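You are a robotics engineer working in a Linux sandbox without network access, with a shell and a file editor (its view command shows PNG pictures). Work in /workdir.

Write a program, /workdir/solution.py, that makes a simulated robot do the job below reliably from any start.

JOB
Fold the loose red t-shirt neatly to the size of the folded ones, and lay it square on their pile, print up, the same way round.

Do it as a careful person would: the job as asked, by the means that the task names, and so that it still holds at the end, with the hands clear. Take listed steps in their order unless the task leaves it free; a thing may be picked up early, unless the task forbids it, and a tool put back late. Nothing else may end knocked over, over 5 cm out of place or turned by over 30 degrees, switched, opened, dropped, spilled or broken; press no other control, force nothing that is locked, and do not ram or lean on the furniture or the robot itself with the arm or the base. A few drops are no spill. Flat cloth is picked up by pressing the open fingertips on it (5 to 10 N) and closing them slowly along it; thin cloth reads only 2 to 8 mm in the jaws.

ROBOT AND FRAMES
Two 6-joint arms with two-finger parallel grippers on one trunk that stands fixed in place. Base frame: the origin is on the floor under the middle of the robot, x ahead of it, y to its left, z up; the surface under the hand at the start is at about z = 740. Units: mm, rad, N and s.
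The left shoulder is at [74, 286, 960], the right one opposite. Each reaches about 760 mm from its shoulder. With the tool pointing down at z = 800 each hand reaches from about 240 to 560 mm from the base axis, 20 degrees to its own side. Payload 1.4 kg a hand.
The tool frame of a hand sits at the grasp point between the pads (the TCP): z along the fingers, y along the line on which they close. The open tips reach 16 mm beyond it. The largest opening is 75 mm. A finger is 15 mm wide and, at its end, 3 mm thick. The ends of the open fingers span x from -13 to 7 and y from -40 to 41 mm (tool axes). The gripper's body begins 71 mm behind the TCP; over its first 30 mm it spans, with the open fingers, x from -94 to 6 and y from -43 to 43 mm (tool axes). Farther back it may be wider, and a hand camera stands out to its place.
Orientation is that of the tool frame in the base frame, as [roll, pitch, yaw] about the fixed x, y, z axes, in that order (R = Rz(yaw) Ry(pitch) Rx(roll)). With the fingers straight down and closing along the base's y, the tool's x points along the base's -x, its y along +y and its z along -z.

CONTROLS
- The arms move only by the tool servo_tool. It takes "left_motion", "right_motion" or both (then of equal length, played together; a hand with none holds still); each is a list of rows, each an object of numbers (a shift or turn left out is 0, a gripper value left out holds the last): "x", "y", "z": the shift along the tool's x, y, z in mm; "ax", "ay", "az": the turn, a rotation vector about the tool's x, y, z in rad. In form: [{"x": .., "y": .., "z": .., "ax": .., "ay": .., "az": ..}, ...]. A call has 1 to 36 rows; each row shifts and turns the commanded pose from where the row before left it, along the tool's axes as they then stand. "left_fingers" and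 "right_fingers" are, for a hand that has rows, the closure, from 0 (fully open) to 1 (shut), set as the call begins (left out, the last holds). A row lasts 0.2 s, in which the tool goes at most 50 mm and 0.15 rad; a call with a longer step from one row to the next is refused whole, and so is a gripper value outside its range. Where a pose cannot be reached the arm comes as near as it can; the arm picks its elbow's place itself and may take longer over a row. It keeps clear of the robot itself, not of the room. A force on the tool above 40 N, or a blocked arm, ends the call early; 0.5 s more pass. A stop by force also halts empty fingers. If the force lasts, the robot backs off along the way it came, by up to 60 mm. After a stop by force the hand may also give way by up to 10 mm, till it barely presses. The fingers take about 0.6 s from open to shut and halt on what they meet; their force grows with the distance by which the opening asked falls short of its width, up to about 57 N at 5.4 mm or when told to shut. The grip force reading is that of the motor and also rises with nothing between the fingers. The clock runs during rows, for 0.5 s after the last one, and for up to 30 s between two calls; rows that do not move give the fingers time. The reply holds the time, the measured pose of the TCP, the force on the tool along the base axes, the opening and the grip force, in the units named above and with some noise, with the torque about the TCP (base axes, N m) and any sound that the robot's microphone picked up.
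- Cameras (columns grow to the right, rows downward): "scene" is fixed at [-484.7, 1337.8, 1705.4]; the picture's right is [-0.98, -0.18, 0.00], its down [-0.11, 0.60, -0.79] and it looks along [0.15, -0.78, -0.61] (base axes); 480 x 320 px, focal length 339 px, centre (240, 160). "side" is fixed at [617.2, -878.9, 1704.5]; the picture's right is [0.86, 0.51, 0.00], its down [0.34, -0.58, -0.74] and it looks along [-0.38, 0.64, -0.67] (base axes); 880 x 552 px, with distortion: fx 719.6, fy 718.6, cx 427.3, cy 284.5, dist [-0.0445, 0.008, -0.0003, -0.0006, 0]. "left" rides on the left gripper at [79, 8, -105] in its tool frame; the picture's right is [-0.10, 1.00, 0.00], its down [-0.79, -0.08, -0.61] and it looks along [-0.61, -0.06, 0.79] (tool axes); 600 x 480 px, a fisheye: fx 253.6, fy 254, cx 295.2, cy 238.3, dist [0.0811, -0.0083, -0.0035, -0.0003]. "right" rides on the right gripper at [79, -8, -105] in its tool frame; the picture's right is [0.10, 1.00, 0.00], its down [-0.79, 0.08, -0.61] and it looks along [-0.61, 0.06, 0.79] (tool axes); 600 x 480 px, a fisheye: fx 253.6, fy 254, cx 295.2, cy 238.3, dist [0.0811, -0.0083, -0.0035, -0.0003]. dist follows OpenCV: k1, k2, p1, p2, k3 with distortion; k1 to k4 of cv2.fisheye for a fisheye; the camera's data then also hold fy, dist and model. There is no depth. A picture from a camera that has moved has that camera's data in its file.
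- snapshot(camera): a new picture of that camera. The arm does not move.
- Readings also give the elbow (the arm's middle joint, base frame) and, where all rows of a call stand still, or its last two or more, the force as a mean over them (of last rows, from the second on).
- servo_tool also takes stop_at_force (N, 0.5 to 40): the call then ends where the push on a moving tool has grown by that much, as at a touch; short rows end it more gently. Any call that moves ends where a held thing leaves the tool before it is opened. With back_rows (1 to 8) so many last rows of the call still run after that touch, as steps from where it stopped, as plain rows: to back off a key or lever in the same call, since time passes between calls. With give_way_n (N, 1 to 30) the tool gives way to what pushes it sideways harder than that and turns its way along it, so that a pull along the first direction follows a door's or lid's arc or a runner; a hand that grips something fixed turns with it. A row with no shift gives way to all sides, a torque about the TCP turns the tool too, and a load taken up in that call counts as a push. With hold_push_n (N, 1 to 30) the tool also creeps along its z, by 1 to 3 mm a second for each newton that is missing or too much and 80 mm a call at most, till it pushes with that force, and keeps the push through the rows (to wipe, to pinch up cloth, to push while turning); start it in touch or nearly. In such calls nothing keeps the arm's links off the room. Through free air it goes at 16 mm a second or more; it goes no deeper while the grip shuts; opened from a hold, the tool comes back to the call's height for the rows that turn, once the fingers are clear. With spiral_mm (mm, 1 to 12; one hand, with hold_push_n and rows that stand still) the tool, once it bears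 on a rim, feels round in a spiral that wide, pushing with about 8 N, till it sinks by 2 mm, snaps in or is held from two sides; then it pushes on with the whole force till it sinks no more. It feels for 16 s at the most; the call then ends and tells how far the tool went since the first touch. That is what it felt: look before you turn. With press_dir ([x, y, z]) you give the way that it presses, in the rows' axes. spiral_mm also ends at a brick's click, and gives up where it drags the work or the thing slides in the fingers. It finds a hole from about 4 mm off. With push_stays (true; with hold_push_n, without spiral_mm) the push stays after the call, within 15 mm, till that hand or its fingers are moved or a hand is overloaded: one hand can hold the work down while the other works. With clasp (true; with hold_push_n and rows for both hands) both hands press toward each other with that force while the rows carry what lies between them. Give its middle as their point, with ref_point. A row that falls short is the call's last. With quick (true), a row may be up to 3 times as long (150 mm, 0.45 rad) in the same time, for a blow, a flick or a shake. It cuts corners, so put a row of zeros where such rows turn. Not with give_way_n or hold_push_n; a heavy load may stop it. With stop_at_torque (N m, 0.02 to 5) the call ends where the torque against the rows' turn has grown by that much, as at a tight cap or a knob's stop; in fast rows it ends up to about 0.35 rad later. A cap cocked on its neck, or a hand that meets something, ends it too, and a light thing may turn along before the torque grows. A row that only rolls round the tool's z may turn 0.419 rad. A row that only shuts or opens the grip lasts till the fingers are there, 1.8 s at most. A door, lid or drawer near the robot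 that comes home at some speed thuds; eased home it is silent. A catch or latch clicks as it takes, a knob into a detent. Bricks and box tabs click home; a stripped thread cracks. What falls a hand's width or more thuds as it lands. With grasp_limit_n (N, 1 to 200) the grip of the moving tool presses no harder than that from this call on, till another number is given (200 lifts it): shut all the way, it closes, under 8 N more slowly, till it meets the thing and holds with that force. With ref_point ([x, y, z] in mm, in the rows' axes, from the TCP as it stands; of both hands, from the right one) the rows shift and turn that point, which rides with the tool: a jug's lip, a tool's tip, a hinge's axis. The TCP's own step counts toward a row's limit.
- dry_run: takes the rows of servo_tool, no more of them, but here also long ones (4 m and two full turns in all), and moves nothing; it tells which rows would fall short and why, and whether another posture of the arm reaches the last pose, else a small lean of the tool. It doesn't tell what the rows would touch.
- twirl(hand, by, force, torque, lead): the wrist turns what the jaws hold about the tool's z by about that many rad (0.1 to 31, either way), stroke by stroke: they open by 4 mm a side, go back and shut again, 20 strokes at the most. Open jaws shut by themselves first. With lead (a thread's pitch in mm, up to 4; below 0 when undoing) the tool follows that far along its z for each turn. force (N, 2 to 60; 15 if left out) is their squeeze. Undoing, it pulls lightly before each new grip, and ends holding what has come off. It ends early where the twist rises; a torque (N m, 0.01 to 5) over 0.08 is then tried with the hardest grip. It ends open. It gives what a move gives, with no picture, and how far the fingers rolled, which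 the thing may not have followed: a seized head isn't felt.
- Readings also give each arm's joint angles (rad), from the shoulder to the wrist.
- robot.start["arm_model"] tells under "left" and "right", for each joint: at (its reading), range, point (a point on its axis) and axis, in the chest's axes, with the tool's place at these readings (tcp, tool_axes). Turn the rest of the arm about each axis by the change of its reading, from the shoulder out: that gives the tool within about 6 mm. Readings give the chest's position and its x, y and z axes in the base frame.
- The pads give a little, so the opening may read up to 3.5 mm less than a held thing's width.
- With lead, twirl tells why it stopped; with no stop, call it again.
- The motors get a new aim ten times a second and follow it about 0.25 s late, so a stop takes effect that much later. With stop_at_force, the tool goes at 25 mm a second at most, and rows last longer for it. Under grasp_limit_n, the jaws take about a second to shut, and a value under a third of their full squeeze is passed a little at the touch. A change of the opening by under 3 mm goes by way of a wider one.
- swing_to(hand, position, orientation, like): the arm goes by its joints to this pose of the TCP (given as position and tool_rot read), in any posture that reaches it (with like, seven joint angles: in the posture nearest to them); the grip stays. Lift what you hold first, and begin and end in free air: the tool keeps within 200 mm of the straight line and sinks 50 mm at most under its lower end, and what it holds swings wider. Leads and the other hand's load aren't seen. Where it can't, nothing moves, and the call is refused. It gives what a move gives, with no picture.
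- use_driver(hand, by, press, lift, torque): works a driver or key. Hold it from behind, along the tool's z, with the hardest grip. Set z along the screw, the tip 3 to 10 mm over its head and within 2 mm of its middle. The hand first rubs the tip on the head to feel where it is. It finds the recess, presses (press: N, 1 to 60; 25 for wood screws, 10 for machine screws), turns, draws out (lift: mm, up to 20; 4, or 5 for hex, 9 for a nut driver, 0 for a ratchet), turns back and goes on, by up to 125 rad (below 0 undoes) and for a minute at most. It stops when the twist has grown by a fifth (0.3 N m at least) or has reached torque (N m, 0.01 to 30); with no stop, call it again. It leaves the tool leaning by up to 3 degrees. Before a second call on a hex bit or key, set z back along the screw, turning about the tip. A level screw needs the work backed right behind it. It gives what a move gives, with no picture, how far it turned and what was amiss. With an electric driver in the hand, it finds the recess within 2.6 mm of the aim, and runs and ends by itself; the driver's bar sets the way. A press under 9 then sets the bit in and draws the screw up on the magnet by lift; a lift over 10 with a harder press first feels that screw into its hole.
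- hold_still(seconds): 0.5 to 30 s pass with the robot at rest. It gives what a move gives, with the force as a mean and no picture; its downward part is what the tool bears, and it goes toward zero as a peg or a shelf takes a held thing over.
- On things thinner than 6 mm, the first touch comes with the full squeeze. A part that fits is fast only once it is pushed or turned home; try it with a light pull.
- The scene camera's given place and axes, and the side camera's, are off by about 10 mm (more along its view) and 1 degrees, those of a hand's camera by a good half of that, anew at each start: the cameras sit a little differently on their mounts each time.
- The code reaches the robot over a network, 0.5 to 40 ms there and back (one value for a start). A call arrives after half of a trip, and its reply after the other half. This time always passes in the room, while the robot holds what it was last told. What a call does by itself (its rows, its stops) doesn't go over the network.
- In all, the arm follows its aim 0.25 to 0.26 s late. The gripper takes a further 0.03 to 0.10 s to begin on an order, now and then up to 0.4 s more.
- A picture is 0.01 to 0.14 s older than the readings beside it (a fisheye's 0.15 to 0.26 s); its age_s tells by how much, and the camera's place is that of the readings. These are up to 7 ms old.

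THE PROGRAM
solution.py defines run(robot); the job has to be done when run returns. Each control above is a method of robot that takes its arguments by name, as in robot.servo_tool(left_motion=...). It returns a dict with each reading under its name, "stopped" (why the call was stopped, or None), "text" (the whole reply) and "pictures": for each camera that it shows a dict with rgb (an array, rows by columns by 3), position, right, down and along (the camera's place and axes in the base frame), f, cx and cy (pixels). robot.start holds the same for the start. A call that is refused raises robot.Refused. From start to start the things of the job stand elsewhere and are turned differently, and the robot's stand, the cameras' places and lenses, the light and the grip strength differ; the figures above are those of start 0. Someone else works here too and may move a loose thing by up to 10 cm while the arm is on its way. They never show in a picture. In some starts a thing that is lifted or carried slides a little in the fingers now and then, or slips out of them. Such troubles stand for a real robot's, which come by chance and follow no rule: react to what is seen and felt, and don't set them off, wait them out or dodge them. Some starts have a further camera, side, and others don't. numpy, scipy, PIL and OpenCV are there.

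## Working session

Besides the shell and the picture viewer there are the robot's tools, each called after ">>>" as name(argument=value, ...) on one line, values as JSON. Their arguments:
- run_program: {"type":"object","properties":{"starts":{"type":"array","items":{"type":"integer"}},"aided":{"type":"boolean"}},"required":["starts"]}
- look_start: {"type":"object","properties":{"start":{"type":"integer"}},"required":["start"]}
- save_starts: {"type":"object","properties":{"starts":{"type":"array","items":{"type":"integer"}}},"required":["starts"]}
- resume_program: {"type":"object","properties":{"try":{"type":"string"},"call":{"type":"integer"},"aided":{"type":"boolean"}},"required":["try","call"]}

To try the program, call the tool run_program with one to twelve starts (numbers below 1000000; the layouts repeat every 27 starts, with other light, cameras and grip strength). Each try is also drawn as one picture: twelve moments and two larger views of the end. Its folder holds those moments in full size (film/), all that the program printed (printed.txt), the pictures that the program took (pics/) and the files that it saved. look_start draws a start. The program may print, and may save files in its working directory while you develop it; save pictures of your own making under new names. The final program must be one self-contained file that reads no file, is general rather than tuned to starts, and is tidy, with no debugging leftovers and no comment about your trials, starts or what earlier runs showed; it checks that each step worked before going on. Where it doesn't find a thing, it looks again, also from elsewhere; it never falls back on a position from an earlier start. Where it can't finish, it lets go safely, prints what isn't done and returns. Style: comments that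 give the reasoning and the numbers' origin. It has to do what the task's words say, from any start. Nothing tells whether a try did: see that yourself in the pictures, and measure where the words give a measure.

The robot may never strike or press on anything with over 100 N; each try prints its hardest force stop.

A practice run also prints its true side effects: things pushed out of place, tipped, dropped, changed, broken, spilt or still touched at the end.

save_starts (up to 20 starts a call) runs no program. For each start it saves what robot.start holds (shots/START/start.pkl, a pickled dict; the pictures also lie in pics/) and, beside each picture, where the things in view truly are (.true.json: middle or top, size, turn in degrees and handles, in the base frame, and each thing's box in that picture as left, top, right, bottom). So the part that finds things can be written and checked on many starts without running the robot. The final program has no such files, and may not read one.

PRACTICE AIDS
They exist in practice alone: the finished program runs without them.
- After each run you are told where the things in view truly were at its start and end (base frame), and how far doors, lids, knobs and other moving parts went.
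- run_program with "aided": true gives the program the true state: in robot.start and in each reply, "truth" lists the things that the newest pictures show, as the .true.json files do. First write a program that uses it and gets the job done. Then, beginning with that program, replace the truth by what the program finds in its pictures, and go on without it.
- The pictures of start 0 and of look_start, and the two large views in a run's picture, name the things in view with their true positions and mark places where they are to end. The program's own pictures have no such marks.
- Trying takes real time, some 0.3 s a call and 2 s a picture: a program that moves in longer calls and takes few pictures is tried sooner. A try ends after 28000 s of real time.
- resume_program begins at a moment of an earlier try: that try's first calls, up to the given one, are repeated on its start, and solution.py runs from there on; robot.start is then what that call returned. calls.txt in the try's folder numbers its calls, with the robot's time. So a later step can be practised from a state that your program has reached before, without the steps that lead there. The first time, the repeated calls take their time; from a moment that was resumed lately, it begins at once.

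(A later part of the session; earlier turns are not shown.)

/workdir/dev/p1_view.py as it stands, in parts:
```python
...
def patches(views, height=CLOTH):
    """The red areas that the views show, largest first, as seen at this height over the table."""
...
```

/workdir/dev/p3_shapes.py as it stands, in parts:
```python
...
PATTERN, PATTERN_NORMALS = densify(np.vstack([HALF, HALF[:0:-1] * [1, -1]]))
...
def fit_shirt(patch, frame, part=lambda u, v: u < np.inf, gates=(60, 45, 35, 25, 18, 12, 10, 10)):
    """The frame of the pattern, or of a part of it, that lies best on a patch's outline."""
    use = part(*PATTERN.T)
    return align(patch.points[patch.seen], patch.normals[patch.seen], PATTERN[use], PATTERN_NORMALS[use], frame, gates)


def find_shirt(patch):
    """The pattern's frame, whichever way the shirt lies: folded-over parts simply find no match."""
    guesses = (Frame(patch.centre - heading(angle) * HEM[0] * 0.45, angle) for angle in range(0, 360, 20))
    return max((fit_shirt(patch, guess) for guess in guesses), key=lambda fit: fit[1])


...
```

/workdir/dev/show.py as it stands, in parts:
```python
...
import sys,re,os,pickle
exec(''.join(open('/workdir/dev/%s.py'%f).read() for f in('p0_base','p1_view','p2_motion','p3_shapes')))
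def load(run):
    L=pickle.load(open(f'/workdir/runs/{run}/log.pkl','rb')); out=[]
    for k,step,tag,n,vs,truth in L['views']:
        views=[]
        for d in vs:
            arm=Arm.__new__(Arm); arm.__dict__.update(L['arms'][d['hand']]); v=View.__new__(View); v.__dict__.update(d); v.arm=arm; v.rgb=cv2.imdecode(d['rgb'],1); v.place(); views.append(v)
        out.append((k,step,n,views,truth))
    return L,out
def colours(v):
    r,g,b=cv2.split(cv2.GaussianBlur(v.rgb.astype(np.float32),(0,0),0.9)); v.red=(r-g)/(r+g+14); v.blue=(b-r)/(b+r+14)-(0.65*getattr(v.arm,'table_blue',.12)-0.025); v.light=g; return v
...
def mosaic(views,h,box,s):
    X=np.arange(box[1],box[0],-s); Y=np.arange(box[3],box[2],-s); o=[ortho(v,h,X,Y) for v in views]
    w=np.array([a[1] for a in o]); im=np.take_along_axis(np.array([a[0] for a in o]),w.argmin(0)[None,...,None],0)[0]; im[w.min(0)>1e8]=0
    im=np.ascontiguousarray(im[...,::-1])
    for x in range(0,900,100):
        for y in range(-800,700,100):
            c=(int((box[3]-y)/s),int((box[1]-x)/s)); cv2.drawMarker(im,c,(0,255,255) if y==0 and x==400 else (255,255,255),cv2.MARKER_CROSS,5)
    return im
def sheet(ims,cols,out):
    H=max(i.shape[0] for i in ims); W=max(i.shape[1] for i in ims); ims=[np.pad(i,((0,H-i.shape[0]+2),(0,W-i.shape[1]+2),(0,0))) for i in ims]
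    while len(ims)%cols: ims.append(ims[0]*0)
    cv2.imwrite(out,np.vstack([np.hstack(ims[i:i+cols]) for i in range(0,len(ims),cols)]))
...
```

```bash
cd /workdir; sed -n 1,80p runs/022_start37/trace.txt | cut -c1-230
```

```text
layout 10 {}
== survey after call 0
  1 t=  2.0 r=   3 survey.look_from.travel | l n7 [335 290 340] off[ 0  0 -4] F[ 0  0 -1] g75.0 | r n7 [ 339 -290  338] off[ 4  1 -7] F[ 0  0 -1] g75.0 
  4 t=  4.5 r=  12 survey.look_from.travel | l n7 [289 150 244] off[-1  0  4] F[0 0 0] g75.0 | r n7 [ 290 -151  239] off[ 0 -2 -1] F[-1 -2 -1] g75.0 
  7 t=  6.2 r=  18 survey.look_from.travel | l n3 [374 152 145] off[-6  2  5] F[-3  0 -1] g75.0 | r n3 [ 377 -150  144] off[-3  0  4] F[-1  0  0] g75.0 
 10 t=  9.2 r=  25 survey.look_from.travel | l n9 [537 150 114] off[-3  0  4] F[-4  1  0] g75.0 | r n9 [ 540 -149  111] off[0 1 1] F[-4 -2 -1] g75.0 
 13 t= 11.4 r=  32 survey.look_from.travel | l n6 [303 175  90] off[4 5 0] F[ 2 -1  0] g75.0 | r n6 [ 304 -171   91] off[ 4 -1  1] F[ 0 -1 -1] g75.0 
 16 t= 15.9 r=  41 survey.look_from.travel | l n16 [430 168 122] off[-1 -1  2] F[-3  1 -1] g75.0 | r n16 [ 429 -169  122] off[-1  1  2] F[-2  0  0] g75.0 
 19 t= 18.8 r=  49 survey.look_from.travel | l n9 [403 141  85] off[3 1 5] F[0 0 1] g75.0 | r n9 [ 402 -140   86] off[2 0 6] F[0 0 1] g75.0 
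 22 t= 20.9 r=  55 survey.look_from.travel | l n5 [470 188 277] off[ 0 -2 -3] F[-2  1 -2] g75.0 | r n5 [ 469 -187  282] off[-1  3  2] F[-3  0  0] g75.0 
 25 t= 22.8 r=  61 survey.look_from.travel | l n3 [383 218 302] off[ 3 -2  2] F[1 0 0] g75.0 | r n3 [ 384 -222  297] off[ 4 -1 -3] F[0 0 1] g75.0 
 28 t= 24.6 r=  67 survey.look_from.travel | l n3 [336 291 343] off[ 1  1 -2] F[ 0 -1  1] g75.0 | r n3 [ 339 -294  345] off[ 4 -4  0] F[1 0 1] g75.0 
 31 t= 30.1 r=  81 survey.look_from.travel | l n5 [350 417 343] off[ 0 -3 -1] F[-2 -1 -2] g75.0 | r n5 [ 348 -415  341] off[-3  4 -3] F[-1  0 -1] g75.0 
 34 t= 32.5 r=  87 survey.find_pile.look_down.travel | r n5 [ 419 -452  254] off[-3  1  1] F[-2  1 -1] g75.0 
 36 t= 36.9 r=  95 survey.find_pile.look_down.travel | r n17 [ 407 -487  250] off[ 1  0 -4] F[ 2 -2  2] g75.0 
    {'level': 5.5, 'misfit': [0.6, 0.6, 0.7, 0.6, 0.5, 0.5, 1.4, 1.1, 0.7, 1.5, 0.9, 0.6, 0.6, 0.5, 0.6, 0.5, 0.6, 0.5, 0.6, 0.6], 'free': [-357.0, 325.0], 'front': 198.0, 'top': 63.0, 'pile': ([383.0, -469.0], 10.3), 'size': [204
    TRUTH ('own_corners', [[292.0, 113.0, 756.0], [492.0, -150.0, 750.0], [639.0, -285.0, 743.0], [571.0, 0.0, 749.0]]) ('neck', [701.0, -25.0, 742.0]) ('top_z', 759.0) ('corners', [[405.0, -219.0, 752.0], [629.0, -293.0, 743.0], 
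== first_fold after call 37
    matched 552.0
    TROUBLE the shirt does not lie spread out with its print up
 40 t= 39.4 r= 104 let_go.stay.stay | l n1 [350 419 344] off[-1 -1 -1] F[0 0 0] g29.9 | r n1 [ 407 -487  250] off[ 1  0 -4] F[ 0 -1  0] g30.4 
    side picture, call 43
 44 t= 40.8 r= 111 let_go | l n1 [350 419 344] off[-1 -1 -1] F[0 0 0] g29.9 | r n1 [ 407 -486  249] off[ 1  0 -3] F[ 2 -2  1] g30.4 
 45 t= 44.9 r= 117 see.look_from.travel | l n18 [376 221 301] off[-4  1  2] F[ 0 -1  1] g29.9 | r n18 [ 381 -222  294] off[ 2 -2 -5] F[ 2 -1  0] g30.4 
    matched 621.0
 48 t= 48.0 r= 124 bring_near.slide.approach.travel | l n9 [366  60  79] off[-2  3  5] F[-2  1 -1] g16.0 | r n9 [ 622 -168   76] off[0 1 3] F[-2 -1  0] g15.5 
    drift left [367.7  57. ] [ 1.7 -5.9]
    drift right [ 620.9 -170.1] [3.1 0.7]
 51 t= 49.8 r= 130 bring_near.slide.touch.travel | l n3 [372  56  26] off[ 4 -1  9] F[ 0 -1  1] g16.0 | r n3 [ 622 -171   21] off[ 1 -1  6] F[-4 -1  1] g15.5 
 52 t= 50.5 r= 131 bring_near.slide.touch.settle | l n1 [369  57  15] off[ 5 -1  8] F[0 0 1] g16.0 | r n1 [ 625 -169   20] off[ 5  0 13] F[1 1 0] g15.5 
 53 t= 51.3 r= 138 bring_near.slide.touch.settle | l n1 [368  57  13] off[ 5 -1  7] F[0 0 0] g16.0 | r n1 [ 620 -170    8] off[ 3 -1  8] F[0 0 1] g15.5 
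 54 t= 52.1 r= 146 bring_near.slide.touch.settle | l n1 [367  57  12] off[ 4 -1  6] F[0 1 0] g16.0 | r n1 [ 620 -170    8] off[ 2 -2  5] F[-2  0  1] g15.5 
 55 t= 54.2 r= 170 bring_near.slide.touch.stay.stay | l n8 [367  57   1] off[ 4 -1 -5] F[0 0 4] g16.0 | r n8 [ 628 -168    7] off[10  1  4] F[-3 -1  3] g15.5 
 56 t= 55.4 r= 188 bring_near.slide.wipe | l n3 [387  84   1] off[-2 -9 -6] F[-2 -1  4] g16.0 | r n3 [ 609 -176    5] off[26  8  5] F[4 1 4] g15.5 
 57 t= 56.9 r= 214 bring_near.slide.wipe | l n5 [444 143   1] off[-5 -7 -6] F[-4  0  3] g16.0 | r n5 [ 530 -192    2] off[27  5  5] F[4 0 7] g15.5 
 58 t= 58.7 r= 242 bring_near.slide.wipe | l n5 [527 173   1] off[-3 -5 -5] F[-1 -1  3] g16.0 | r n5 [ 447 -164    2] off[29  1  8] F[3 0 8] g15.5 
 59 t= 59.7 r= 252 bring_near.slide.lift_off | l n2 [519 176   9] off[-10  -2 -17] F[ 1  0 -1] g16.0 | r n2 [ 424 -167   12] off[  7  -2 -13] F[ 1  0 -1] g15.5 
 60 t= 62.0 r= 256 bring_near.slide.see.look_from.travel | l n9 [391 224 305] off[11  4  6] F[2 0 0] g16.0 | r n9 [ 379 -216  296] off[-1  4 -3] F[-1  0 -2] g15.5 
    matched 729.0
 63 t= 65.0 r= 263 take_shoulder.pinch.approach.travel | r n9 [ 507 -188   80] off[-4  1  7] F[-2  0  0] g29.6 
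    drift right [ 510.9 -189.1] [-4.1  1.5]
 65 t= 66.5 r= 266 take_shoulder.pinch.pinch.touch.travel | r n2 [ 511 -183   27] off[ 5  5 12] F[1 1 0] g29.6 
 66 t= 67.2 r= 267 take_shoulder.pinch.pinch.touch.settle | r n1 [ 506 -185   14] off[ 3  7 12] F[0 0 0] g29.6 
 67 t= 68.0 r= 269 take_shoulder.pinch.pinch.touch.settle | r n1 [ 506 -187   11] off[ 2  7 11] F[0 0 0] g29.6 
 68 t= 70.1 r= 281 take_shoulder.pinch.pinch.touch.stay.stay | r n8 [ 506 -187    2] off[3 7 2] F[-3  0  5] g29.6 
 70 t= 73.2 r= 310 take_shoulder.pinch.pinch.stay.stay | r n1 [ 510 -186    2] off[7 8 2] F[-1  0  6] g3.6 
 71 t= 74.0 r= 316 take_shoulder.pinch.pinch.lift_off | r n1 [ 509 -186    4] off[ 6  8 -7] F[1 1 1] g3.6 
    corner -104.56313419896216
 72 t= 75.4 r= 329 open_hem | r n4 [ 504 -188   26] off[-3 -1  0] F[ 0  0 -1] g3.6 
 73 t= 77.8 r= 348 open_hem.touch.travel | l n9 [439 -35  31] off[ 8  9 14] F[0 0 0] g29.9 
 74 t= 78.6 r= 353 open_hem.touch.settle | l n1 [438 -48  21] off[14  4 19] F[-1  2  0] g29.9 
 75 t= 79.3 r= 358 open_hem.touch.settle | l n1 [435 -47  10] off[16  2 14] F[ 1 -1  1] g29.9 
 76 t= 80.1 r= 364 open_hem.touch.settle | l n1 [429 -42   5] off[14  5  6] F[ 2 -3  1] g29.9 
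 77 t= 82.2 r= 376 open_hem.touch.stay.stay | l n8 [429 -42   4] off[13  5  5] F[1 0 2] g29.9 
 78 t= 84.2 r= 390 open_hem.wipe | l n6 [366  24   5] off[ 32 -18   5] F[ 0 -1  6] g29.9 
 79 t= 86.3 r= 411 open_hem.wipe | l n8 [240 161   4] off[12 -1  5] F[ 0 -2 -1] g29.9 
 80 t= 87.3 r= 419 open_hem.lift_off | l n2 [238 163  42] off[10  1  8] F[ 0 -1 -1] g29.9 
 81 t= 89.2 r= 432 open_hem | l n6 [405  98 228] off[ 2  0 -1] F[-2  1 -2] g29.9 | r n6 [ 500 -188    5] off[-6 -1 -5] F[1 0 2] g3.4 
    corner -4.6451201221059275
 83 t= 91.3 r= 449 take_hem.pinch.approach.travel | l n5 [280 104  70] off[ 8 -1 -5] F[ 1 -1  0] g29.9 
    drift left [271.2 104.1] [-1.2  0.1]
 85 t= 92.8 r= 460 take_hem.pinch.pinch.touch.travel | l n2 [278 104  20] off[ 8 -1  4] F[0 0 0] g29.9 
 86 t= 93.5 r= 464 take_hem.pinch.pinch.touch.settle | l n1 [271 104  16] off[ 8 -1  5] F[0 0 0] g29.9 
 87 t= 95.7 r= 480 take_hem.pinch.pinch.touch.stay.stay | l n8 [271 104   1] off[  8  -1 -10] F[0 1 6] g29.9 
 89 t= 98.8 r= 507 take_hem.pinch.pinch.stay.stay | l n1 [271 103   1] off[  8  -1 -10] F[0 0 6] g2.4 
 90 t= 99.5 r= 512 take_hem.pinch.pinch.lift_off | l n1 [267 107   8] off[ 4  2 -4] F[ 1 -1  0] g2.4 
 91 t=100.5 r= 519 turn_over | l n2 [268 107  54] off[ 0  0 -5] F[0 0 0] g2.4 | r n2 [ 499 -191   44] off[-10  -1 -15] F[ 0  0 -1] g3.4 
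 92 t=103.7 r= 543 turn_over | l n13 [225 187 369] off[ 0 -5 -3] F[ 1  1 -2] g2.4 | r n13 [ 223 -190  368] off[-3  2 -2] F[0 0 0] g3.4 
 93 t=108.0 r= 570 turn_over | l n19 [610 184  19] off[ 1 -8  6] F[-1  0  0] g2.4 | r n19 [ 604 -189   14] off[-6  2  2] F[-4  0  1] g3.4 
 94 t=108.8 r= 576 turn_over.settle | l n1 [609 193   5] off[ 0 -6  1] F[ 3 -1  0] g2.4 | r n1 [ 611 -191    9] off[-5  2  4] F[-3  0  1] g3.4 
 97 t=110.3 r= 588 turn_over.stay.stay | l n1 [610 193   5] off[ 1 -5  1] F[1 0 1] g26.4 | r n1 [ 614 -192    9] off[-3  2  4] F[-1 -1  1] g26.4 
    side picture, call 100
101 t=113.3 r= 604 turn_over.see.look_from.travel | l n9 [383 217 300] off[ 3 -3  1] F[2 0 1] g26.4 | r n9 [ 378 -223  289] off[ -2  -4 -10] F[1 0 1] g26.4 
    {'level': 5.5, 'free': [-357.0, 325.0], 'front': 198.0, 'top': 63.0, 'pile': ([383.0, -469.0], 10.3), 'size': [204.6, 172.4], 'shirt': ([520.0, -220.0], -90.0)}
    TRUTH ('own_corners', [[360.0, 164.0, 748.0], [564.0, 194.0, 746.0], [474.0, -126.0, 761.0], [308.0, -127.0, 742.0]]) ('neck', [538.0, -231.0, 742.0]) ('top_z', 770.0) ('corners', [[317.0, 125.0, 746.0], [308.0, -127.0, 742.0]
== second_fold after call 103
    matched 393.0 neck 88.65060123218427 skew -2.18872768723665
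104 t=115.9 r= 609 second_fold.pinch.approach.travel | l n7 [350 152  84] off[ 4 -3  9] F[0 0 1] g32.3 | r n7 [ 302 -113   70] off[-2  1 -3] F[1 0 0] g32.5 
    drift left [345.8 155. ] [-1.9 -2.9]
    drift right [ 303.4 -113.8] [-3.3  9. ]
```

```bash
cd /workdir; for r in 011_start0 011_start7 011_start10; do echo $r; grep -E "turn_over|take_hem|TRUTH|==" runs/$r/trace.txt | cut -c1-260 | sed -n 1,24p; done; python3 - <<'E'
import pickle
for r in ('011_start0','011_start7','011_start10','022_start37'):
    L=pickle.load(open(f'/workdir/runs/{r}/log.pkl','rb'))
    print(r,[(k,step,n) for k,step,tag,n,vs,T in L['views'] if k>10])
E
```

```text
011_start0
== survey after call 0
    TRUTH ('own_corners', [[177.0, 99.0, 756.0], [415.0, -131.0, 749.0], [579.0, -242.0, 743.0], [469.0, 28.0, 748.0]]) ('neck', [601.0, 24.0, 742.0]) ('top_z', 759.0)
== bring_near after call 27
    TRUTH ('own_corners', [[523.0, 262.0, 754.0], [400.0, -45.0, 751.0], [356.0, -238.0, 742.0], [566.0, -36.0, 748.0]]) ('neck', [610.0, -159.0, 742.0]) ('top_z', 758.0)
== take_shoulder after call 38
    TRUTH ('own_corners', [[528.0, 258.0, 754.0], [402.0, -45.0, 751.0], [368.0, -240.0, 742.0], [562.0, -42.0, 748.0]]) ('neck', [600.0, -168.0, 742.0]) ('top_z', 759.0)
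== open_hem after call 44
    TRUTH ('own_corners', [[473.0, 286.0, 747.0], [223.0, 89.0, 753.0], [363.0, -227.0, 741.0], [538.0, -34.0, 748.0]]) ('neck', [587.0, -157.0, 742.0]) ('top_z', 761.0)
== take_hem after call 55
 56 t= 66.8 r= 310 take_hem.pinch.touch.travel | l n6 [302 115  23] off[ 9 -2  6] F[-1  1  0] g30.1 
 57 t= 67.6 r= 317 take_hem.pinch.touch.settle | l n1 [294 117  14] off[ 8 -2  5] F[ 0 -1  1] g30.1 
 58 t= 69.7 r= 333 take_hem.pinch.touch.stay.stay | l n8 [294 116   2] off[ 8 -2 -8] F[0 1 6] g30.1 
 60 t= 72.5 r= 352 take_hem.pinch.stay.stay | l n1 [293 116   2] off[ 7 -3 -8] F[0 0 6] g2.9 
 61 t= 73.2 r= 356 take_hem.pinch.lift_off | l n1 [289 120   9] off[ 3  1 -4] F[ 0  0 -1] g2.9 
    TRUTH ('own_corners', [[461.0, 285.0, 746.0], [229.0, 99.0, 751.0], [363.0, -228.0, 741.0], [539.0, -35.0, 748.0]]) ('neck', [587.0, -157.0, 742.0]) ('top_z', 762.0)
== turn_over after call 61
 62 t= 76.8 r= 381 turn_over | l n15 [226 190 370] off[ 1 -4 -2] F[ 0 -1 -1] g2.9 | r n15 [ 223 -191  365] off[-2  3 -7] F[-1  0 -2] g3.5 
 63 t= 81.2 r= 411 turn_over | l n19 [610 188  22] off[ 0 -6  8] F[-3  1  2] g2.6 | r n19 [ 605 -190   16] off[-5  4  2] F[-3  0  0] g3.5 
 64 t= 82.0 r= 418 turn_over.settle | l n1 [614 193  12] off[ 4 -7 11] F[-2  0  0] g2.6 | r n1 [ 614 -192    7] off[-1  6  1] F[2 1 3] g3.5 
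 67 t= 83.4 r= 433 turn_over.stay.stay | l n1 [615 193  10] off[ 5 -7  8] F[0 0 4] g25.6 | r n1 [ 619 -193   10] off[4 5 4] F[2 2 2] g26.2 
 71 t= 86.4 r= 449 turn_over.look_from.travel | l n10 [335 230 301] off[5 0 1] F[0 0 0] g25.6 | r n10 [ 332 -229  296] off[ 2  1 -4] F[ 0 -1  0] g26.6 
    TRUTH ('own_corners', [[399.0, 229.0, 742.0], [539.0, 202.0, 751.0], [467.0, -141.0, 750.0], [297.0, -106.0, 741.0]]) ('neck', [531.0, -209.0, 742.0]) ('top_z', 760.0)
== fold_side after call 73
    TRUTH ('own_corners', [[452.0, 226.0, 754.0], [531.0, 205.0, 752.0], [461.0, -139.0, 747.0], [561.0, -99.0, 762.0]]) ('neck', [526.0, -205.0, 742.0]) ('top_z', 765.0)
011_start7
== survey after call 0
    TRUTH ('own_corners', [[235.0, 197.0, 756.0], [327.0, -121.0, 749.0], [416.0, -299.0, 743.0], [454.0, -9.0, 749.0]]) ('neck', [567.0, -78.0, 742.0]) ('top_z', 759.0)
== bring_near after call 27
    TRUTH ('own_corners', [[534.0, 262.0, 755.0], [406.0, -43.0, 750.0], [363.0, -238.0, 743.0], [574.0, -35.0, 748.0]]) ('neck', [618.0, -158.0, 742.0]) ('top_z', 758.0)
== take_shoulder after call 37
    TRUTH ('own_corners', [[536.0, 259.0, 755.0], [409.0, -44.0, 750.0], [378.0, -240.0, 742.0], [571.0, -40.0, 748.0]]) ('neck', [611.0, -166.0, 742.0]) ('top_z', 759.0)
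== open_hem after call 45
    TRUTH ('own_corners', [[486.0, 285.0, 744.0], [234.0, 98.0, 751.0], [366.0, -219.0, 741.0], [550.0, -37.0, 748.0]]) ('neck', [596.0, -160.0, 742.0]) ('top_z', 758.0)
== take_hem after call 56
 57 t= 69.6 r= 339 take_hem.pinch.touch.travel | l n6 [308 117  26] off[5 0 9] F[0 1 0] g30.2 
 58 t= 70.3 r= 344 take_hem.pinch.touch.settle | l n1 [304 119  14] off[6 2 7] F[1 0 0] g30.2 
 59 t= 72.4 r= 358 take_hem.pinch.touch.stay.stay | l n8 [304 118   2] off[ 6  1 -5] F[0 1 6] g30.2 
 61 t= 75.0 r= 380 take_hem.pinch.stay.stay | l n1 [303 118   2] off[ 5  1 -5] F[0 0 6] g2.9 
 62 t= 75.8 r= 386 take_hem.pinch.lift_off | l n1 [299 121   8] off[ 1  4 -5] F[ 1  0 -2] g2.9 
    TRUTH ('own_corners', [[469.0, 284.0, 744.0], [238.0, 103.0, 748.0], [366.0, -219.0, 741.0], [550.0, -37.0, 748.0]]) ('neck', [596.0, -160.0, 742.0]) ('top_z', 759.0)
== turn_over after call 62
 63 t= 79.4 r= 410 turn_over | l n15 [228 189 370] off[ 3 -4 -2] F[ 1  0 -1] g2.5 | r n15 [ 226 -193  368] off[ 1 -1 -3] F[ 0  0 -1] g3.2 
 64 t= 83.6 r= 436 turn_over | l n18 [614 185  28] off[ 4 -8 14] F[ 0 -1  2] g2.5 | r n18 [ 603 -190   17] off[-7  3  3] F[-5 -2  0] g3.2 
 65 t= 84.5 r= 443 turn_over.settle | l n1 [610 192   6] off[ 3 -8 10] F[ 2 -1  3] g2.5 | r n1 [ 615 -192   13] off[-1  4  7] F[0 0 1] g3.2 
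 66 t= 85.3 r= 449 turn_over.settle | l n1 [610 192   6] off[ 3 -9  8] F[ 1 -2  2] g2.5 | r n1 [ 614 -192    7] off[2 4 5] F[4 1 2] g3.2 
 69 t= 86.7 r= 462 turn_over.stay.stay | l n1 [614 193   8] off[ 7 -8 10] F[ 1 -1  4] g25.6 | r n1 [ 619 -194    9] off[7 3 7] F[3 1 2] g26.3 
 73 t= 89.8 r= 478 turn_over.look_from.travel | l n10 [334 227 299] off[ 4 -3  0] F[ 0  1 -1] g25.6 | r n10 [ 331 -231  296] off[ 1 -1 -4] F[ 0  0 -1] g26.3 
    TRUTH ('own_corners', [[401.0, 230.0, 742.0], [549.0, 207.0, 746.0], [474.0, -139.0, 749.0], [303.0, -108.0, 743.0]]) ('neck', [538.0, -208.0, 742.0]) ('top_z', 759.0)
== fold_side after call 75
011_start10
== survey after call 0
    TRUTH ('own_corners', [[292.0, 113.0, 756.0], [492.0, -150.0, 750.0], [639.0, -285.0, 743.0], [571.0, 0.0, 749.0]]) ('neck', [701.0, -25.0, 742.0]) ('top_z', 759.0)
== bring_near after call 27
    TRUTH ('own_corners', [[513.0, 268.0, 753.0], [406.0, -44.0, 751.0], [365.0, -239.0, 743.0], [560.0, -24.0, 748.0]]) ('neck', [614.0, -144.0, 742.0]) ('top_z', 759.0)
== take_shoulder after call 39
    TRUTH ('own_corners', [[514.0, 267.0, 753.0], [407.0, -45.0, 751.0], [378.0, -241.0, 742.0], [558.0, -31.0, 748.0]]) ('neck', [606.0, -154.0, 742.0]) ('top_z', 761.0)
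== open_hem after call 45
011_start0 [(11, 'take_shoulder', 42), (12, 'open_hem', 55), (13, 'take_hem', 59), (14, 'turn_over', 66), (15, 'turn_over', 69), (16, 'turn_over', 73), (17, 'fold_side', 78), (18, 'fold_side', 84), (19, 'fold_side', 87), (20, 'fold_side', 91), (21, 'turn_strip', 101), (22, 'fold_across', 106), (23, 'fold_across', 110), (24, 'fold_across', 113), (25, 'fold_across', 117)]
011_start7 [(11, 'take_shoulder', 43), (12, 'open_hem', 56), (13, 'take_hem', 60), (14, 'turn_over', 68), (15, 'turn_over', 71), (16, 'turn_over', 75), (17, 'fold_side', 81), (18, 'fold_side', 87), (19, 'fold_side', 90), (20, 'fold_side', 94), (21, 'turn_strip', 104), (22, 'fold_across', 109), (23, 'fold_across', 113), (24, 'fold_across', 116), (25, 'fold_across', 120)]
011_start10 [(11, 'take_shoulder', 43), (12, 'open_hem', 54), (13, 'open_hem', 57), (14, 'open_hem', 61)]
022_start37 [(11, 'survey', 33), (12, 'survey', 35), (13, 'survey', 37), (14, 'first_fold', 39), (15, 'first_fold', 42), (16, 'first_fold', 47), (17, 'first_fold', 50), (18, 'first_fold', 62), (19, 'first_fold', 64), (20, 'first_fold', 69), (21, 'first_fold', 82), (22, 'first_fold', 84), (23, 'first_fold', 88), (24, 'first_fold', 96), (25, 'first_fold', 99), (26, 'first_fold', 103), (27, 'second_fold', 106), (28, 'second_fold', 112), (29, 'second_fold', 118), (30, 'second_fold', 121), (31, 'second_fold', 126), (32, 'cross_fold', 129), (33, 'cross_fold', 141), (34, 'cross_fold', 143), (35, 'cross_fold', 148), (36, 'cross_fold', 153), (37, 'cross_fold', 159), (38, 'cross_fold', 165), (39, 'cross_fold', 168), (40, 'cross_fold', 173), (41, 'put_on_pile', 176), (42, 'put_on_pile', 178), (43, 'put_on_pile', 180), (44, 'put_on_pile', 184), (45, 'put_on_pile', 190), (46, 'put_on_pile', 194), (47, 'put_on_pile', 198),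 (48, 'put_on_pile', 201), (49, 'put_on_pile', 202), (50, 'put_on_pile', 204), (51, 'put_on_pile', 208), (52, 'put_on_pile', 210)]
```

```bash
cd /workdir; BOX=170,720,-300,340 python3 dev/show.py a 3 1.5 'open_hem 12|turn_over 16|first_fold (18|21|26)|second_fold 31' 011_start0 022_start37
```

```text
(no output)
```

View /workdir/view/a.png

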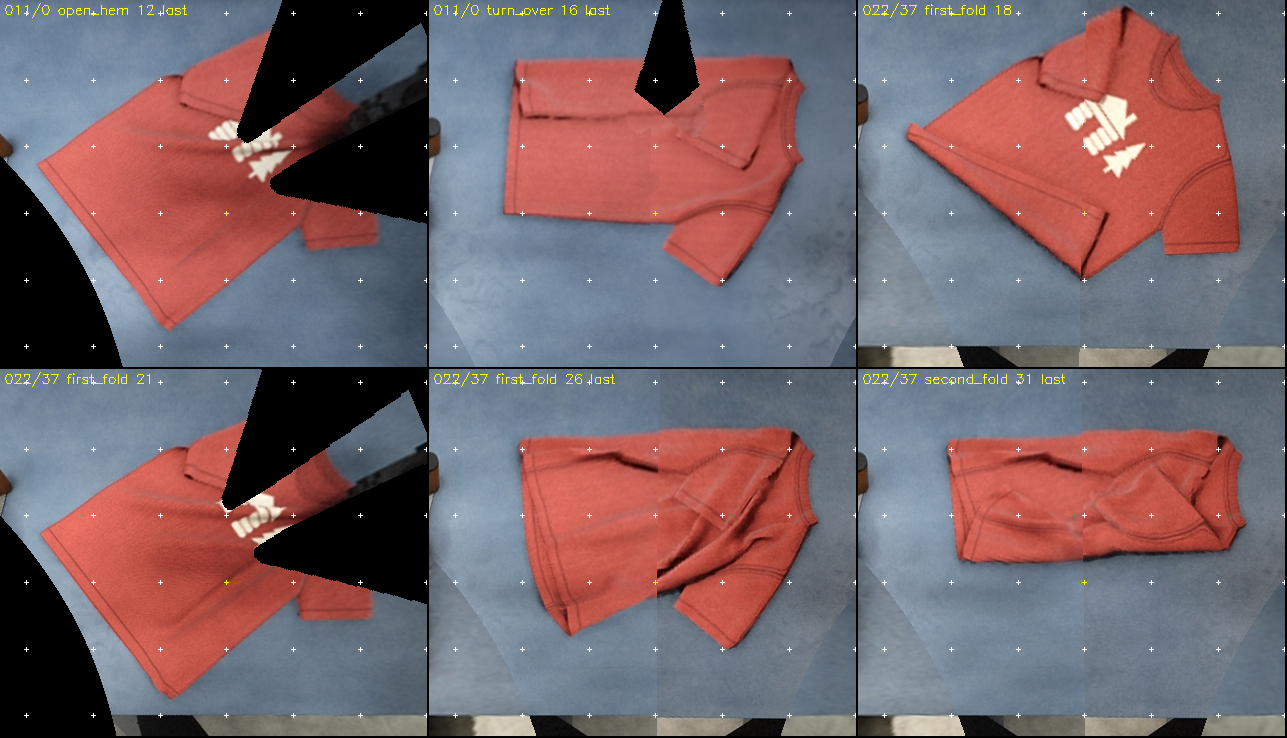

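```bash
cd /workdir; RAW=1 CROP=130,100,470,380 python3 dev/show.py a 4 1.1 'take_hem 13|turn_over 14|first_fold (23|24)' 011_start0 022_start37; python3 - <<'E'
import cv2
print(cv2.imread('/workdir/view/a.png').shape)
E
cat dev/old/* 2>/dev/null | grep -n "def turn_over" -A28 | tail -40; ls dev/old
```

```text
(514, 1244, 3)
874:    def turn_over(self):
875-        hands, grips = self.hands, self.grips
876-        ridge = Frame((grips["left"] + grips["right"]) / 2, bearing(grips["right"] - grips["left"]))
877-        half = np.linalg.norm(grips["right"] - grips["left"]) / 2 + 4
878-        y = np.clip(0, self.free[0] + 260, max(self.free[1] - 260, self.free[0] + 260))
879-        near = max(225, self.front + 15)
880-        yaws = {hand: bearing(-hands.aim[hand][1][:2, 0]) for hand in HANDS}
881-        def poses(*way):
882-            return {hand: [(at(Frame(middle, angle)(-SIDE[hand] * half, 0), height), down(yaws[hand] + angle - ridge.angle))
883-                           for middle, angle, height in way] for hand in HANDS}
884-        hands.move(poses((ridge.origin, ridge.angle, 60), (ridge.origin - [30, 0], ridge.angle - 10, 170),
885-                         ((near + 75, y), -78, 300), ((near, y), -90, 372)), step=35)
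886-        if not all(hands.holds(hand) for hand in HANDS):
887-            raise Trouble("the shirt slipped")
888-        far = near + 385
889-        goals = poses(((near + 30, y), -90, 342), ((near + 235, y), -90, 130), ((far - 35, y), -90, 22), ((far, y), -90, 14))
890-        hands.move(goals, step=30)
891-        hands.settle({hand: goals[hand][-1][0] - UP * 6 for hand in HANDS}, within=4)
892-        hands.stay(HANDS, gap=26)
893-        self.shirt = Frame((far - FOLD, y - half - 28), -90)
894-        self.patch = self.shirt_in(self.look_from(CLOSER), self.shirt(-210, 0))
895-        self.shirt, _ = fit_shirt(self.patch, self.shirt, lambda u, v: v < 80)
896-
897-    # ---- second long fold
898-
899-    def fold_side(self):
900-        hands, shirt, patch = self.hands, self.shirt, self.patch
901-        crease = straight_edge(patch, shirt, np.array([0, 1.0]), (-380, -50))
902-        gap, bite = V.get("g2", 32), V.get("bite", 20)
dbg.py
p0_base.py
p1_view.py
p2_motion.py
p3_shapes.py
p4_job.py
pile.py
pnp.py
```

View /workdir/view/a.png

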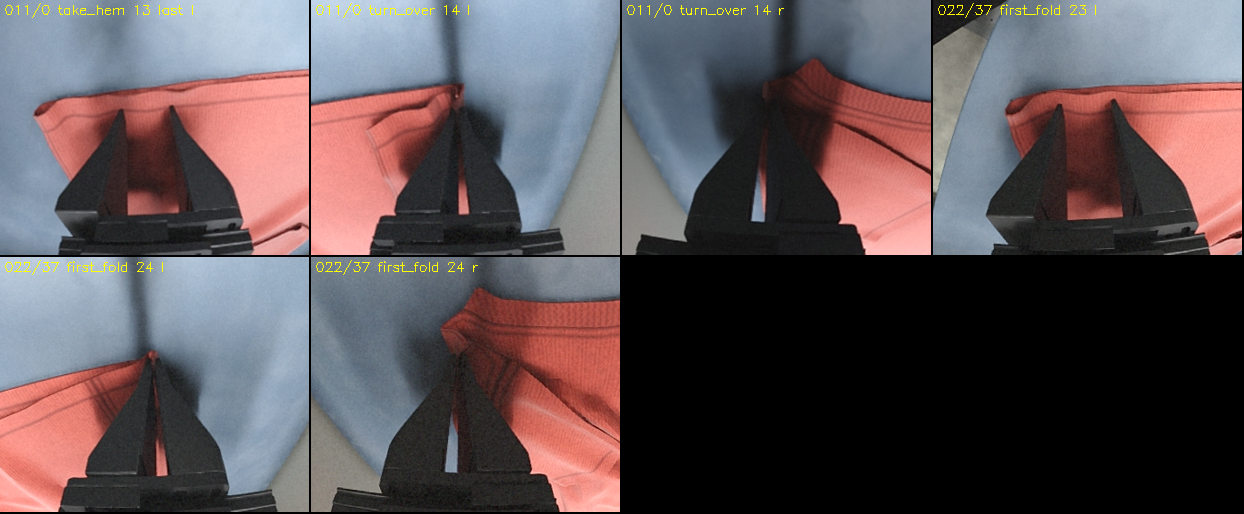

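```bash
cd /workdir; grep -E "slide|matched|TROUBLE|free" runs/022_start48/trace.txt runs/022_start50/trace.txt | cut -c1-250 | sed 's/runs.022_//; s/trace.txt//' | grep -v settle | head -50; python3 - <<'E'
import pickle
for r in ('022_start48','022_start50'):
    L=pickle.load(open(f'/workdir/runs/{r}/log.pkl','rb'))
    print(r,[(k,step,n) for k,step,tag,n,vs,T in L['views'] if k>8])
E
BOX=130,800,-330,420 python3 dev/show.py a 3 2 'survey 9|first_fold 1[3-4]$' 022_start48
```

```text
start48/:    {'level': 5.5, 'misfit': [0.6, 0.7, 0.8, 0.6, 0.7, 0.5, 0.7, 0.8, 0.9, 0.6, 0.8, 0.6, 1.0, 0.6, 0.7, 0.7, 0.6, 0.6, 0.6, 0.6], 'free': [-189.0, 500.0], 'front': 200.0, 'top': 42.0, 'pile': ([358.0, -296.0], 12.0), 'size
start48/:    matched 723.0
start48/: 35 t= 38.6 r=  98 bring_near.slide.approach.travel | l n15 [299 207  78] off[2 0 3] F[-1  2  0] g15.9 | r n15 [493 -72  80] off[-1 -2  5] F[-4 -2  0] g16.5 
start48/: 38 t= 40.1 r= 104 bring_near.slide.touch.travel | l n2 [301 206  22] off[ 4 -1  5] F[-1 -1  1] g15.9 | r n2 [490 -73  19] off[-3 -3  2] F[-2  0  1] g16.5 
start48/: 40 t= 43.0 r= 125 bring_near.slide.touch.stay.stay | l n8 [297 207   1] off[ 3  0 -9] F[0 0 0] g15.9 | r n8 [500 -67   4] off[ 3  1 -8] F[-1 -1  4] g16.5 
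start48/: 41 t= 44.1 r= 141 bring_near.slide.wipe | l n3 [329 222   0] off[-7 -2 -9] F[-2 -1  1] g15.9 | r n3 [496 -74   4] off[12 10 -8] F[3 2 5] g16.5 
start48/: 42 t= 45.7 r= 165 bring_near.slide.wipe | l n5 [420 242   0] off[-7 -2 -9] F[-3  0  2] g15.9 | r n5 [473 -95   4] off[16 10 -8] F[4 2 5] g16.5 
start48/: 43 t= 48.0 r= 208 bring_near.slide.wipe | l n6 [527 247   1] off[-5 -2 -8] F[-4  0  3] g15.9 | r n6 [444 -91   4] off[14  3 -9] F[2 1 5] g15.9 
start48/: 44 t= 48.9 r= 225 bring_near.slide.lift_off | l n2 [527 248  16] off[ -5  -2 -10] F[0 0 0] g15.9 | r n2 [427 -98  18] off[ -1  -5 -11] F[ 0 -1 -1] g15.9 
start48/: 45 t= 51.0 r= 228 bring_near.slide.see.look_from.travel | l n8 [388 224 299] off[ 9  4 -1] F[-1  0 -1] g15.9 | r n8 [ 383 -215  299] off[ 3  6 -1] F[1 0 0] g15.9 
start48/:    matched 393.0
start48/:    TROUBLE the shirt does not lie spread out with its print up
start48/:    matched 399.0
start48/:    TROUBLE the shirt does not lie spread out with its print up
start48/:    matched 396.0
start48/:    TROUBLE the shirt does not lie spread out with its print up
start50/:    {'level': 5.5, 'misfit': [0.5, 0.6, 0.5, 0.5, 0.3, 0.4, 1.5, 0.9, 0.6, 0.6, 0.6, 0.5, 0.5, 0.5, 0.6, 0.5, 0.5, 0.6, 0.5, 0.6], 'free': [-437.0, 275.1], 'front': 246.0, 'top': 63.0, 'pile': ([409.0, -533.0], 5.0), 'size'
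start50/:    matched 564.0
start50/:    TROUBLE the shirt does not lie spread out with its print up
start50/:    matched 612.0
start50/: 48 t= 47.7 r= 125 bring_near.slide.approach.travel | l n9 [460  41  78] off[2 1 4] F[-2  2  0] g16.1 | r n9 [ 648 -236   79] off[-3  3  4] F[-1  0  1] g15.4 
start50/: 51 t= 49.7 r= 131 bring_near.slide.touch.travel | l n4 [461  39  26] off[ 2 -1  9] F[ 2 -1  0] g16.1 | r n4 [ 655 -237   30] off[ 4  3 13] F[1 0 1] g15.4 
start50/: 53 t= 53.0 r= 157 bring_near.slide.touch.stay.stay | l n8 [459  40   2] off[ 3 -1 -4] F[0 1 2] g16.1 | r n8 [ 657 -239    6] off[9 3 2] F[-3  0  2] g15.4 
start50/: 54 t= 54.0 r= 172 bring_near.slide.wipe | l n2 [475  62   2] off[ 1 -7 -4] F[-2 -1  3] g16.1 | r n2 [ 634 -240    5] off[21  4  1] F[3 2 3] g15.4 
start50/: 55 t= 55.4 r= 194 bring_near.slide.wipe | l n4 [511 103   1] off[ -5 -11  -5] F[-1 -3  7] g16.1 | r n4 [ 570 -234    2] off[26  0 -2] F[4 0 4] g15.4 
start50/: 56 t= 57.0 r= 221 bring_near.slide.wipe | l n5 [572 138   2] off[-4 -9 -3] F[-4  0  3] g16.4 | r n5 [ 496 -196   14] off[31 -1 10] F[ 4 -1  9] g15.4 
start50/: 57 t= 58.0 r= 233 bring_near.slide.lift_off | l n2 [569 146  14] off[ -7  -2 -13] F[-1  1  0] g16.1 | r n2 [ 465 -200   16] off[  2  -5 -22] F[ 1 -1 -1] g15.4 
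start50/: 58 t= 60.2 r= 237 bring_near.slide.see.look_from.travel | l n8 [390 221 304] off[10  1  5] F[ 0  0 -1] g16.1 | r n8 [ 387 -213  301] off[8 7 2] F[ 0  0 -2] g15.4 
start50/:    matched 582.0
start50/:    TROUBLE the shirt does not lie spread out with its print up
start50/:    matched 588.0
start50/:    TROUBLE the shirt does not lie spread out with its print up
022_start48 [(9, 'survey', 27), (10, 'survey', 30), (11, 'survey', 32), (12, 'survey', 34), (13, 'first_fold', 37), (14, 'first_fold', 47), (15, 'first_fold', 50), (16, 'first_fold', 53), (17, 'first_fold', 58), (18, 'first_fold', 60), (19, 'first_fold', 63), (20, 'first_fold', 68), (21, 'first_fold', 70), (22, 'first_fold', 73), (23, 'first_fold', 77)]
022_start50 [(9, 'survey', 27), (10, 'survey', 30), (11, 'survey', 33), (12, 'survey', 35), (13, 'survey', 37), (14, 'first_fold', 39), (15, 'first_fold', 42), (16, 'first_fold', 47), (17, 'first_fold', 50), (18, 'first_fold', 60), (19, 'first_fold', 63), (20, 'first_fold', 66), (21, 'first_fold', 71), (22, 'first_fold', 73), (23, 'first_fold', 76), (24, 'first_fold', 80)]
```

View /workdir/view/a.png

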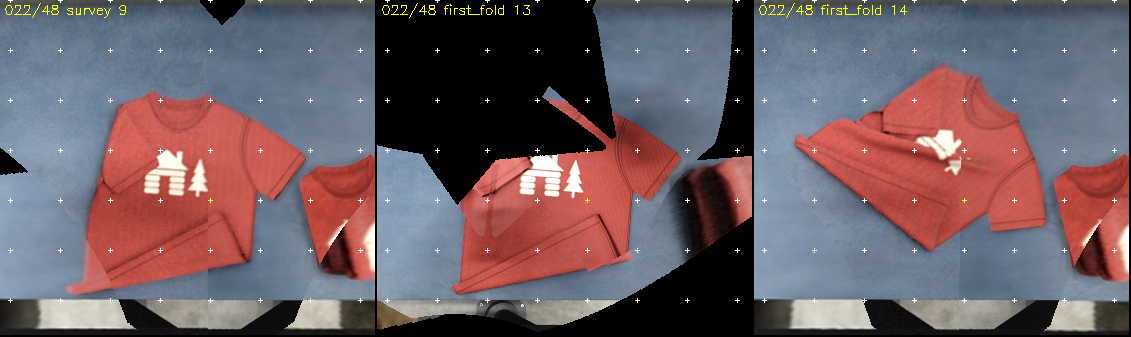

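```bash
cd /workdir; grep -n "def bring_near" -A18 runs/011_start0/solution.py | cut -c1-200; grep -n "def slide" -A12 runs/011_start0/solution.py | cut -c1-200; grep -E "slide.(wipe|touch.stay|lift)" runs/011_start0/trace.txt runs/011_start7/trace.txt | cut -c1-200 | grep bring_near | sed 's/runs.011_//; s/trace.txt//'; BOX=130,800,-330,420 python3 dev/show.py a 4 2.2 'bring_near.*last|first_fold (18)$' 011_start0 011_start7 011_start10 022_start50
```

```text
739:    def bring_near(self):
740-        """Turn the collar toward the right hand, so that each hand reaches one end of the shirt's right side."""
741-        y = np.clip(-190, self.free[0] + 75, max(self.free[1] - 500, self.free[0] + 75))
742-        goal = Frame(Frame((515 + max(0, self.front - 200), y), -55)(30, FOLD), -55)
743-        turned = wrap(goal.angle - self.shirt.angle)
744-        self.slide(self.shirt, goal, V.get("spots", {"left": (-320, 115), "right": (-95, -140)}), (-210, 0),
745-                   {"left": -25 - turned / 2, "right": 25 - turned / 2})
746-        self.patch = self.shirt_in(self.look_from(CLOSER), goal(-210, 0))
747-        self.shirt, _ = fit_shirt(self.patch, goal)
748-
749-    # ---- first long fold
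750-
751-    def take_shoulder(self):
752-        hands = self.hands
753-        top, _ = fit_shirt(self.patch, self.shirt, lambda u, v: (u > -100) & (v < 110), (25, 18, 12, 10))
754-        spot = top(-32, -FOLD)
755-        if hands.pinch({"right": (spot, hands.upright("right", spot, top.angle + 172))}, V.get("g1", 30)):
756-            raise Trouble("the shoulder was not caught")
757-        self.grips = {"right": spot}
730:    def slide(self, start, goal, spots, pivot, yaws, force=3, gap=16):
731-        """Press on spots (u, v) of the cloth and slide it from one frame to another."""
732-        def track(t):
733-            frame = between(start, goal, t, pivot)
734-            return {hand: (frame(*spot), down(yaws[hand] + wrap(goal.angle - start.angle) * t)) for hand, spot in spots.items()}
735-        self.hands.touch(track(0.0), gap, force)
736-        self.hands.wipe(track, force)
737-        self.hands.lift_off(spots, 25)
738-
739-    def bring_near(self):
740-        """Turn the collar toward the right hand, so that each hand reaches one end of the shirt's right side."""
741-        y = np.clip(-190, self.free[0] + 75, max(self.free[1] - 500, self.free[0] + 75))
742-        goal = Frame(Frame((515 + max(0, self.front - 200), y), -55)(30, FOLD), -55)
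start0/: 31 t= 32.2 r=  70 bring_near.slide.touch.stay.stay | l n8 [265  59   3] off[ 4 -2 -7] F[0 0 4] g16.0 | r n8 [ 546 -133    4] off[ 4 -2 -5] F[-2 -1  2] g16.0 
start0/: 32 t= 33.4 r=  84 bring_near.slide.wipe | l n3 [300  92   2] off[-4 -7 -7] F[-2  0  4] g16.0 | r n3 [ 541 -147    4] off[12  8 -5] F[1 0 2] g16.0 
start0/: 33 t= 35.1 r=  99 bring_near.slide.wipe | l n6 [395 147   2] off[-6 -6 -7] F[-3 -1  3] g16.0 | r n6 [ 506 -178    3] off[18  8 -5] F[4 1 5] g16.0 
start0/: 34 t= 37.1 r= 116 bring_near.slide.wipe | l n7 [527 171   4] off[-4 -6 -5] F[-4  0  2] g16.3 | r n7 [ 446 -166    3] off[19  1 -5] F[2 0 5] g16.0 
start0/: 35 t= 38.0 r= 123 bring_near.slide.lift_off | l n2 [525 175  19] off[ -6  -3 -10] F[-3  1  0] g16.3 | r n2 [ 427 -170   19] off[ 1 -2 -8] F[ 0  0 -1] g16.0 
start7/: 30 t= 32.5 r=  71 bring_near.slide.touch.stay.stay | l n8 [286 115   2] off[ 2 -2 -5] F[0 0 4] g16.2 | r n8 [ 435 -189    3] off[2 4 0] F[0 0 4] g16.6 
start7/: 31 t= 33.9 r=  86 bring_near.slide.wipe | l n3 [324 130   2] off[-7 -5 -5] F[-1  0  3] g16.2 | r n3 [ 437 -190    3] off[1 5 0] F[-1  0  3] g16.6 
start7/: 32 t= 35.4 r=  99 bring_near.slide.wipe | l n5 [418 155   1] off[-5 -5 -5] F[-3 -1  3] g16.2 | r n5 [ 439 -187    3] off[-2  1  0] F[-2 -2  4] g16.6 
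start7/: 33 t= 37.6 r= 119 bring_near.slide.wipe | l n6 [527 171   1] off[-3 -5 -5] F[-4  1  3] g16.2 | r n6 [ 447 -164    3] off[ 0 -3  0] F[-1 -1  3] g16.6 
start7/: 34 t= 38.5 r= 126 bring_near.slide.lift_off | l n2 [527 171  18] off[-4 -4 -8] F[1 0 0] g16.2 | r n2 [ 440 -166   17] off[ -6  -4 -11] F[ 0  0 -1] g16.6 
```

View /workdir/view/a.png

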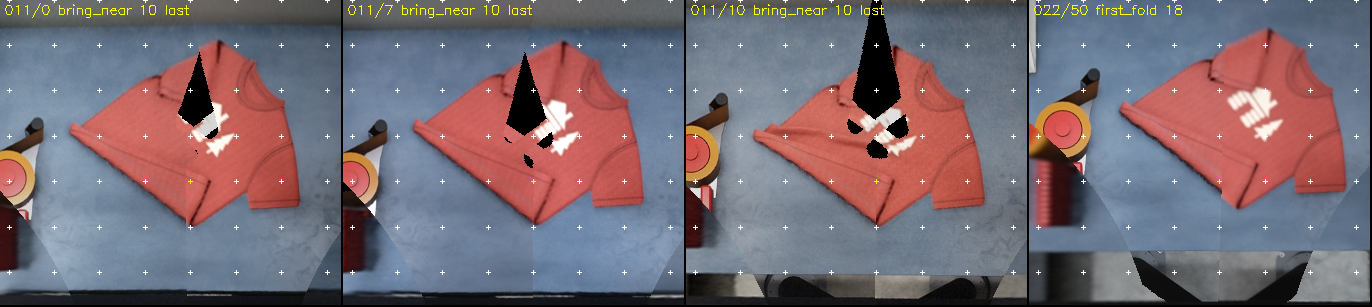

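```bash
cd /workdir; cat > dev/tlow.py <<'E'
import sys; sys.path.insert(0,'/workdir/dev')
from show import *
ims=[]; box=[170,760,-300,380]; s=1.6
def draw(im,pts,col):
    for x,y in pts: cv2.circle(im,(int((box[3]-y)/s),int((box[1]-x)/s)),1,col,-1)
for a in sys.argv[1:]:
    run,k=a.split(':'); L,looks=load(run); views=[colours(v) for v in next(l for l in looks if l[0]==int(k))[3]]
    p=patches(views)[0]; f,m=find_shirt(p); im=mosaic(views,6,box,s)
    top,mt=fit_shirt(p,f,lambda u,v:(u>-100)&(v<110),(25,18,12,10))
    top2,mt2=fit_shirt(p,f,lambda u,v:(u>-190)&(v<60),(40,25,18,12,10))
    low,ml=fit_shirt(p,f,lambda u,v:u<-90,(25,18,12,10))
    low2,ml2=fit_shirt(p,f,lambda u,v:(u<-190),(40,25,18,12,10))
    print(a,m,f.angle,'top',mt,top.angle,top(-33,-105),'top2',mt2,top2.angle,top2(-33,-105),'low',ml,low.angle,low(-420,-175),'low2',ml2,low2.angle,low2(-420,-175))
    draw(im,top(*PATTERN[PATTERN[:,0]>-190].T)[::2],(0,255,0)); draw(im,low(*PATTERN[PATTERN[:,0]<-190].T)[::2],(0,255,255)); draw(im,low2(*PATTERN[PATTERN[:,0]<-190].T)[::2],(255,255,255))
    ims.append(im)
sheet(ims,3,'/workdir/view/a.png')
E
python3 dev/tlow.py 022_start48:14 022_start37:18 011_start10:10
```

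```text
022_start48:14 396.0 102.5087882720847 top 45.0 120.94128941045525 [544.09140079 287.80719771] top2 42.0 101.80845715458653 [541.10554567 266.58793908] low 336.0 103.18821333027469 [697.64451614 -90.25459249] low2 285.0 103.9257115465071 [698.3219479  -85.66747115]
022_start37:18 732.0 303.8822640903321 top 423.0 304.30147133785465 [ 506.93607822 -191.77444431] top2 489.0 304.01601293968736 [ 506.69690108 -191.34398124] low 306.0 302.3661940784032 [239.81104129  95.93809087] low2 192.0 306.81193050705684 [246.70076536  62.41107517]
011_start10:10 588.0 309.6311818226155 top 414.0 309.36201814473964 [ 509.90636625 -185.4191205 ] top2 480.0 308.79862001728753 [ 511.6704068  -184.07551006] low 180.0 310.50210475331704 [206.41282916  71.90835379] low2 135.0 305.50417466759893 [216.66019547  65.16692014]
```

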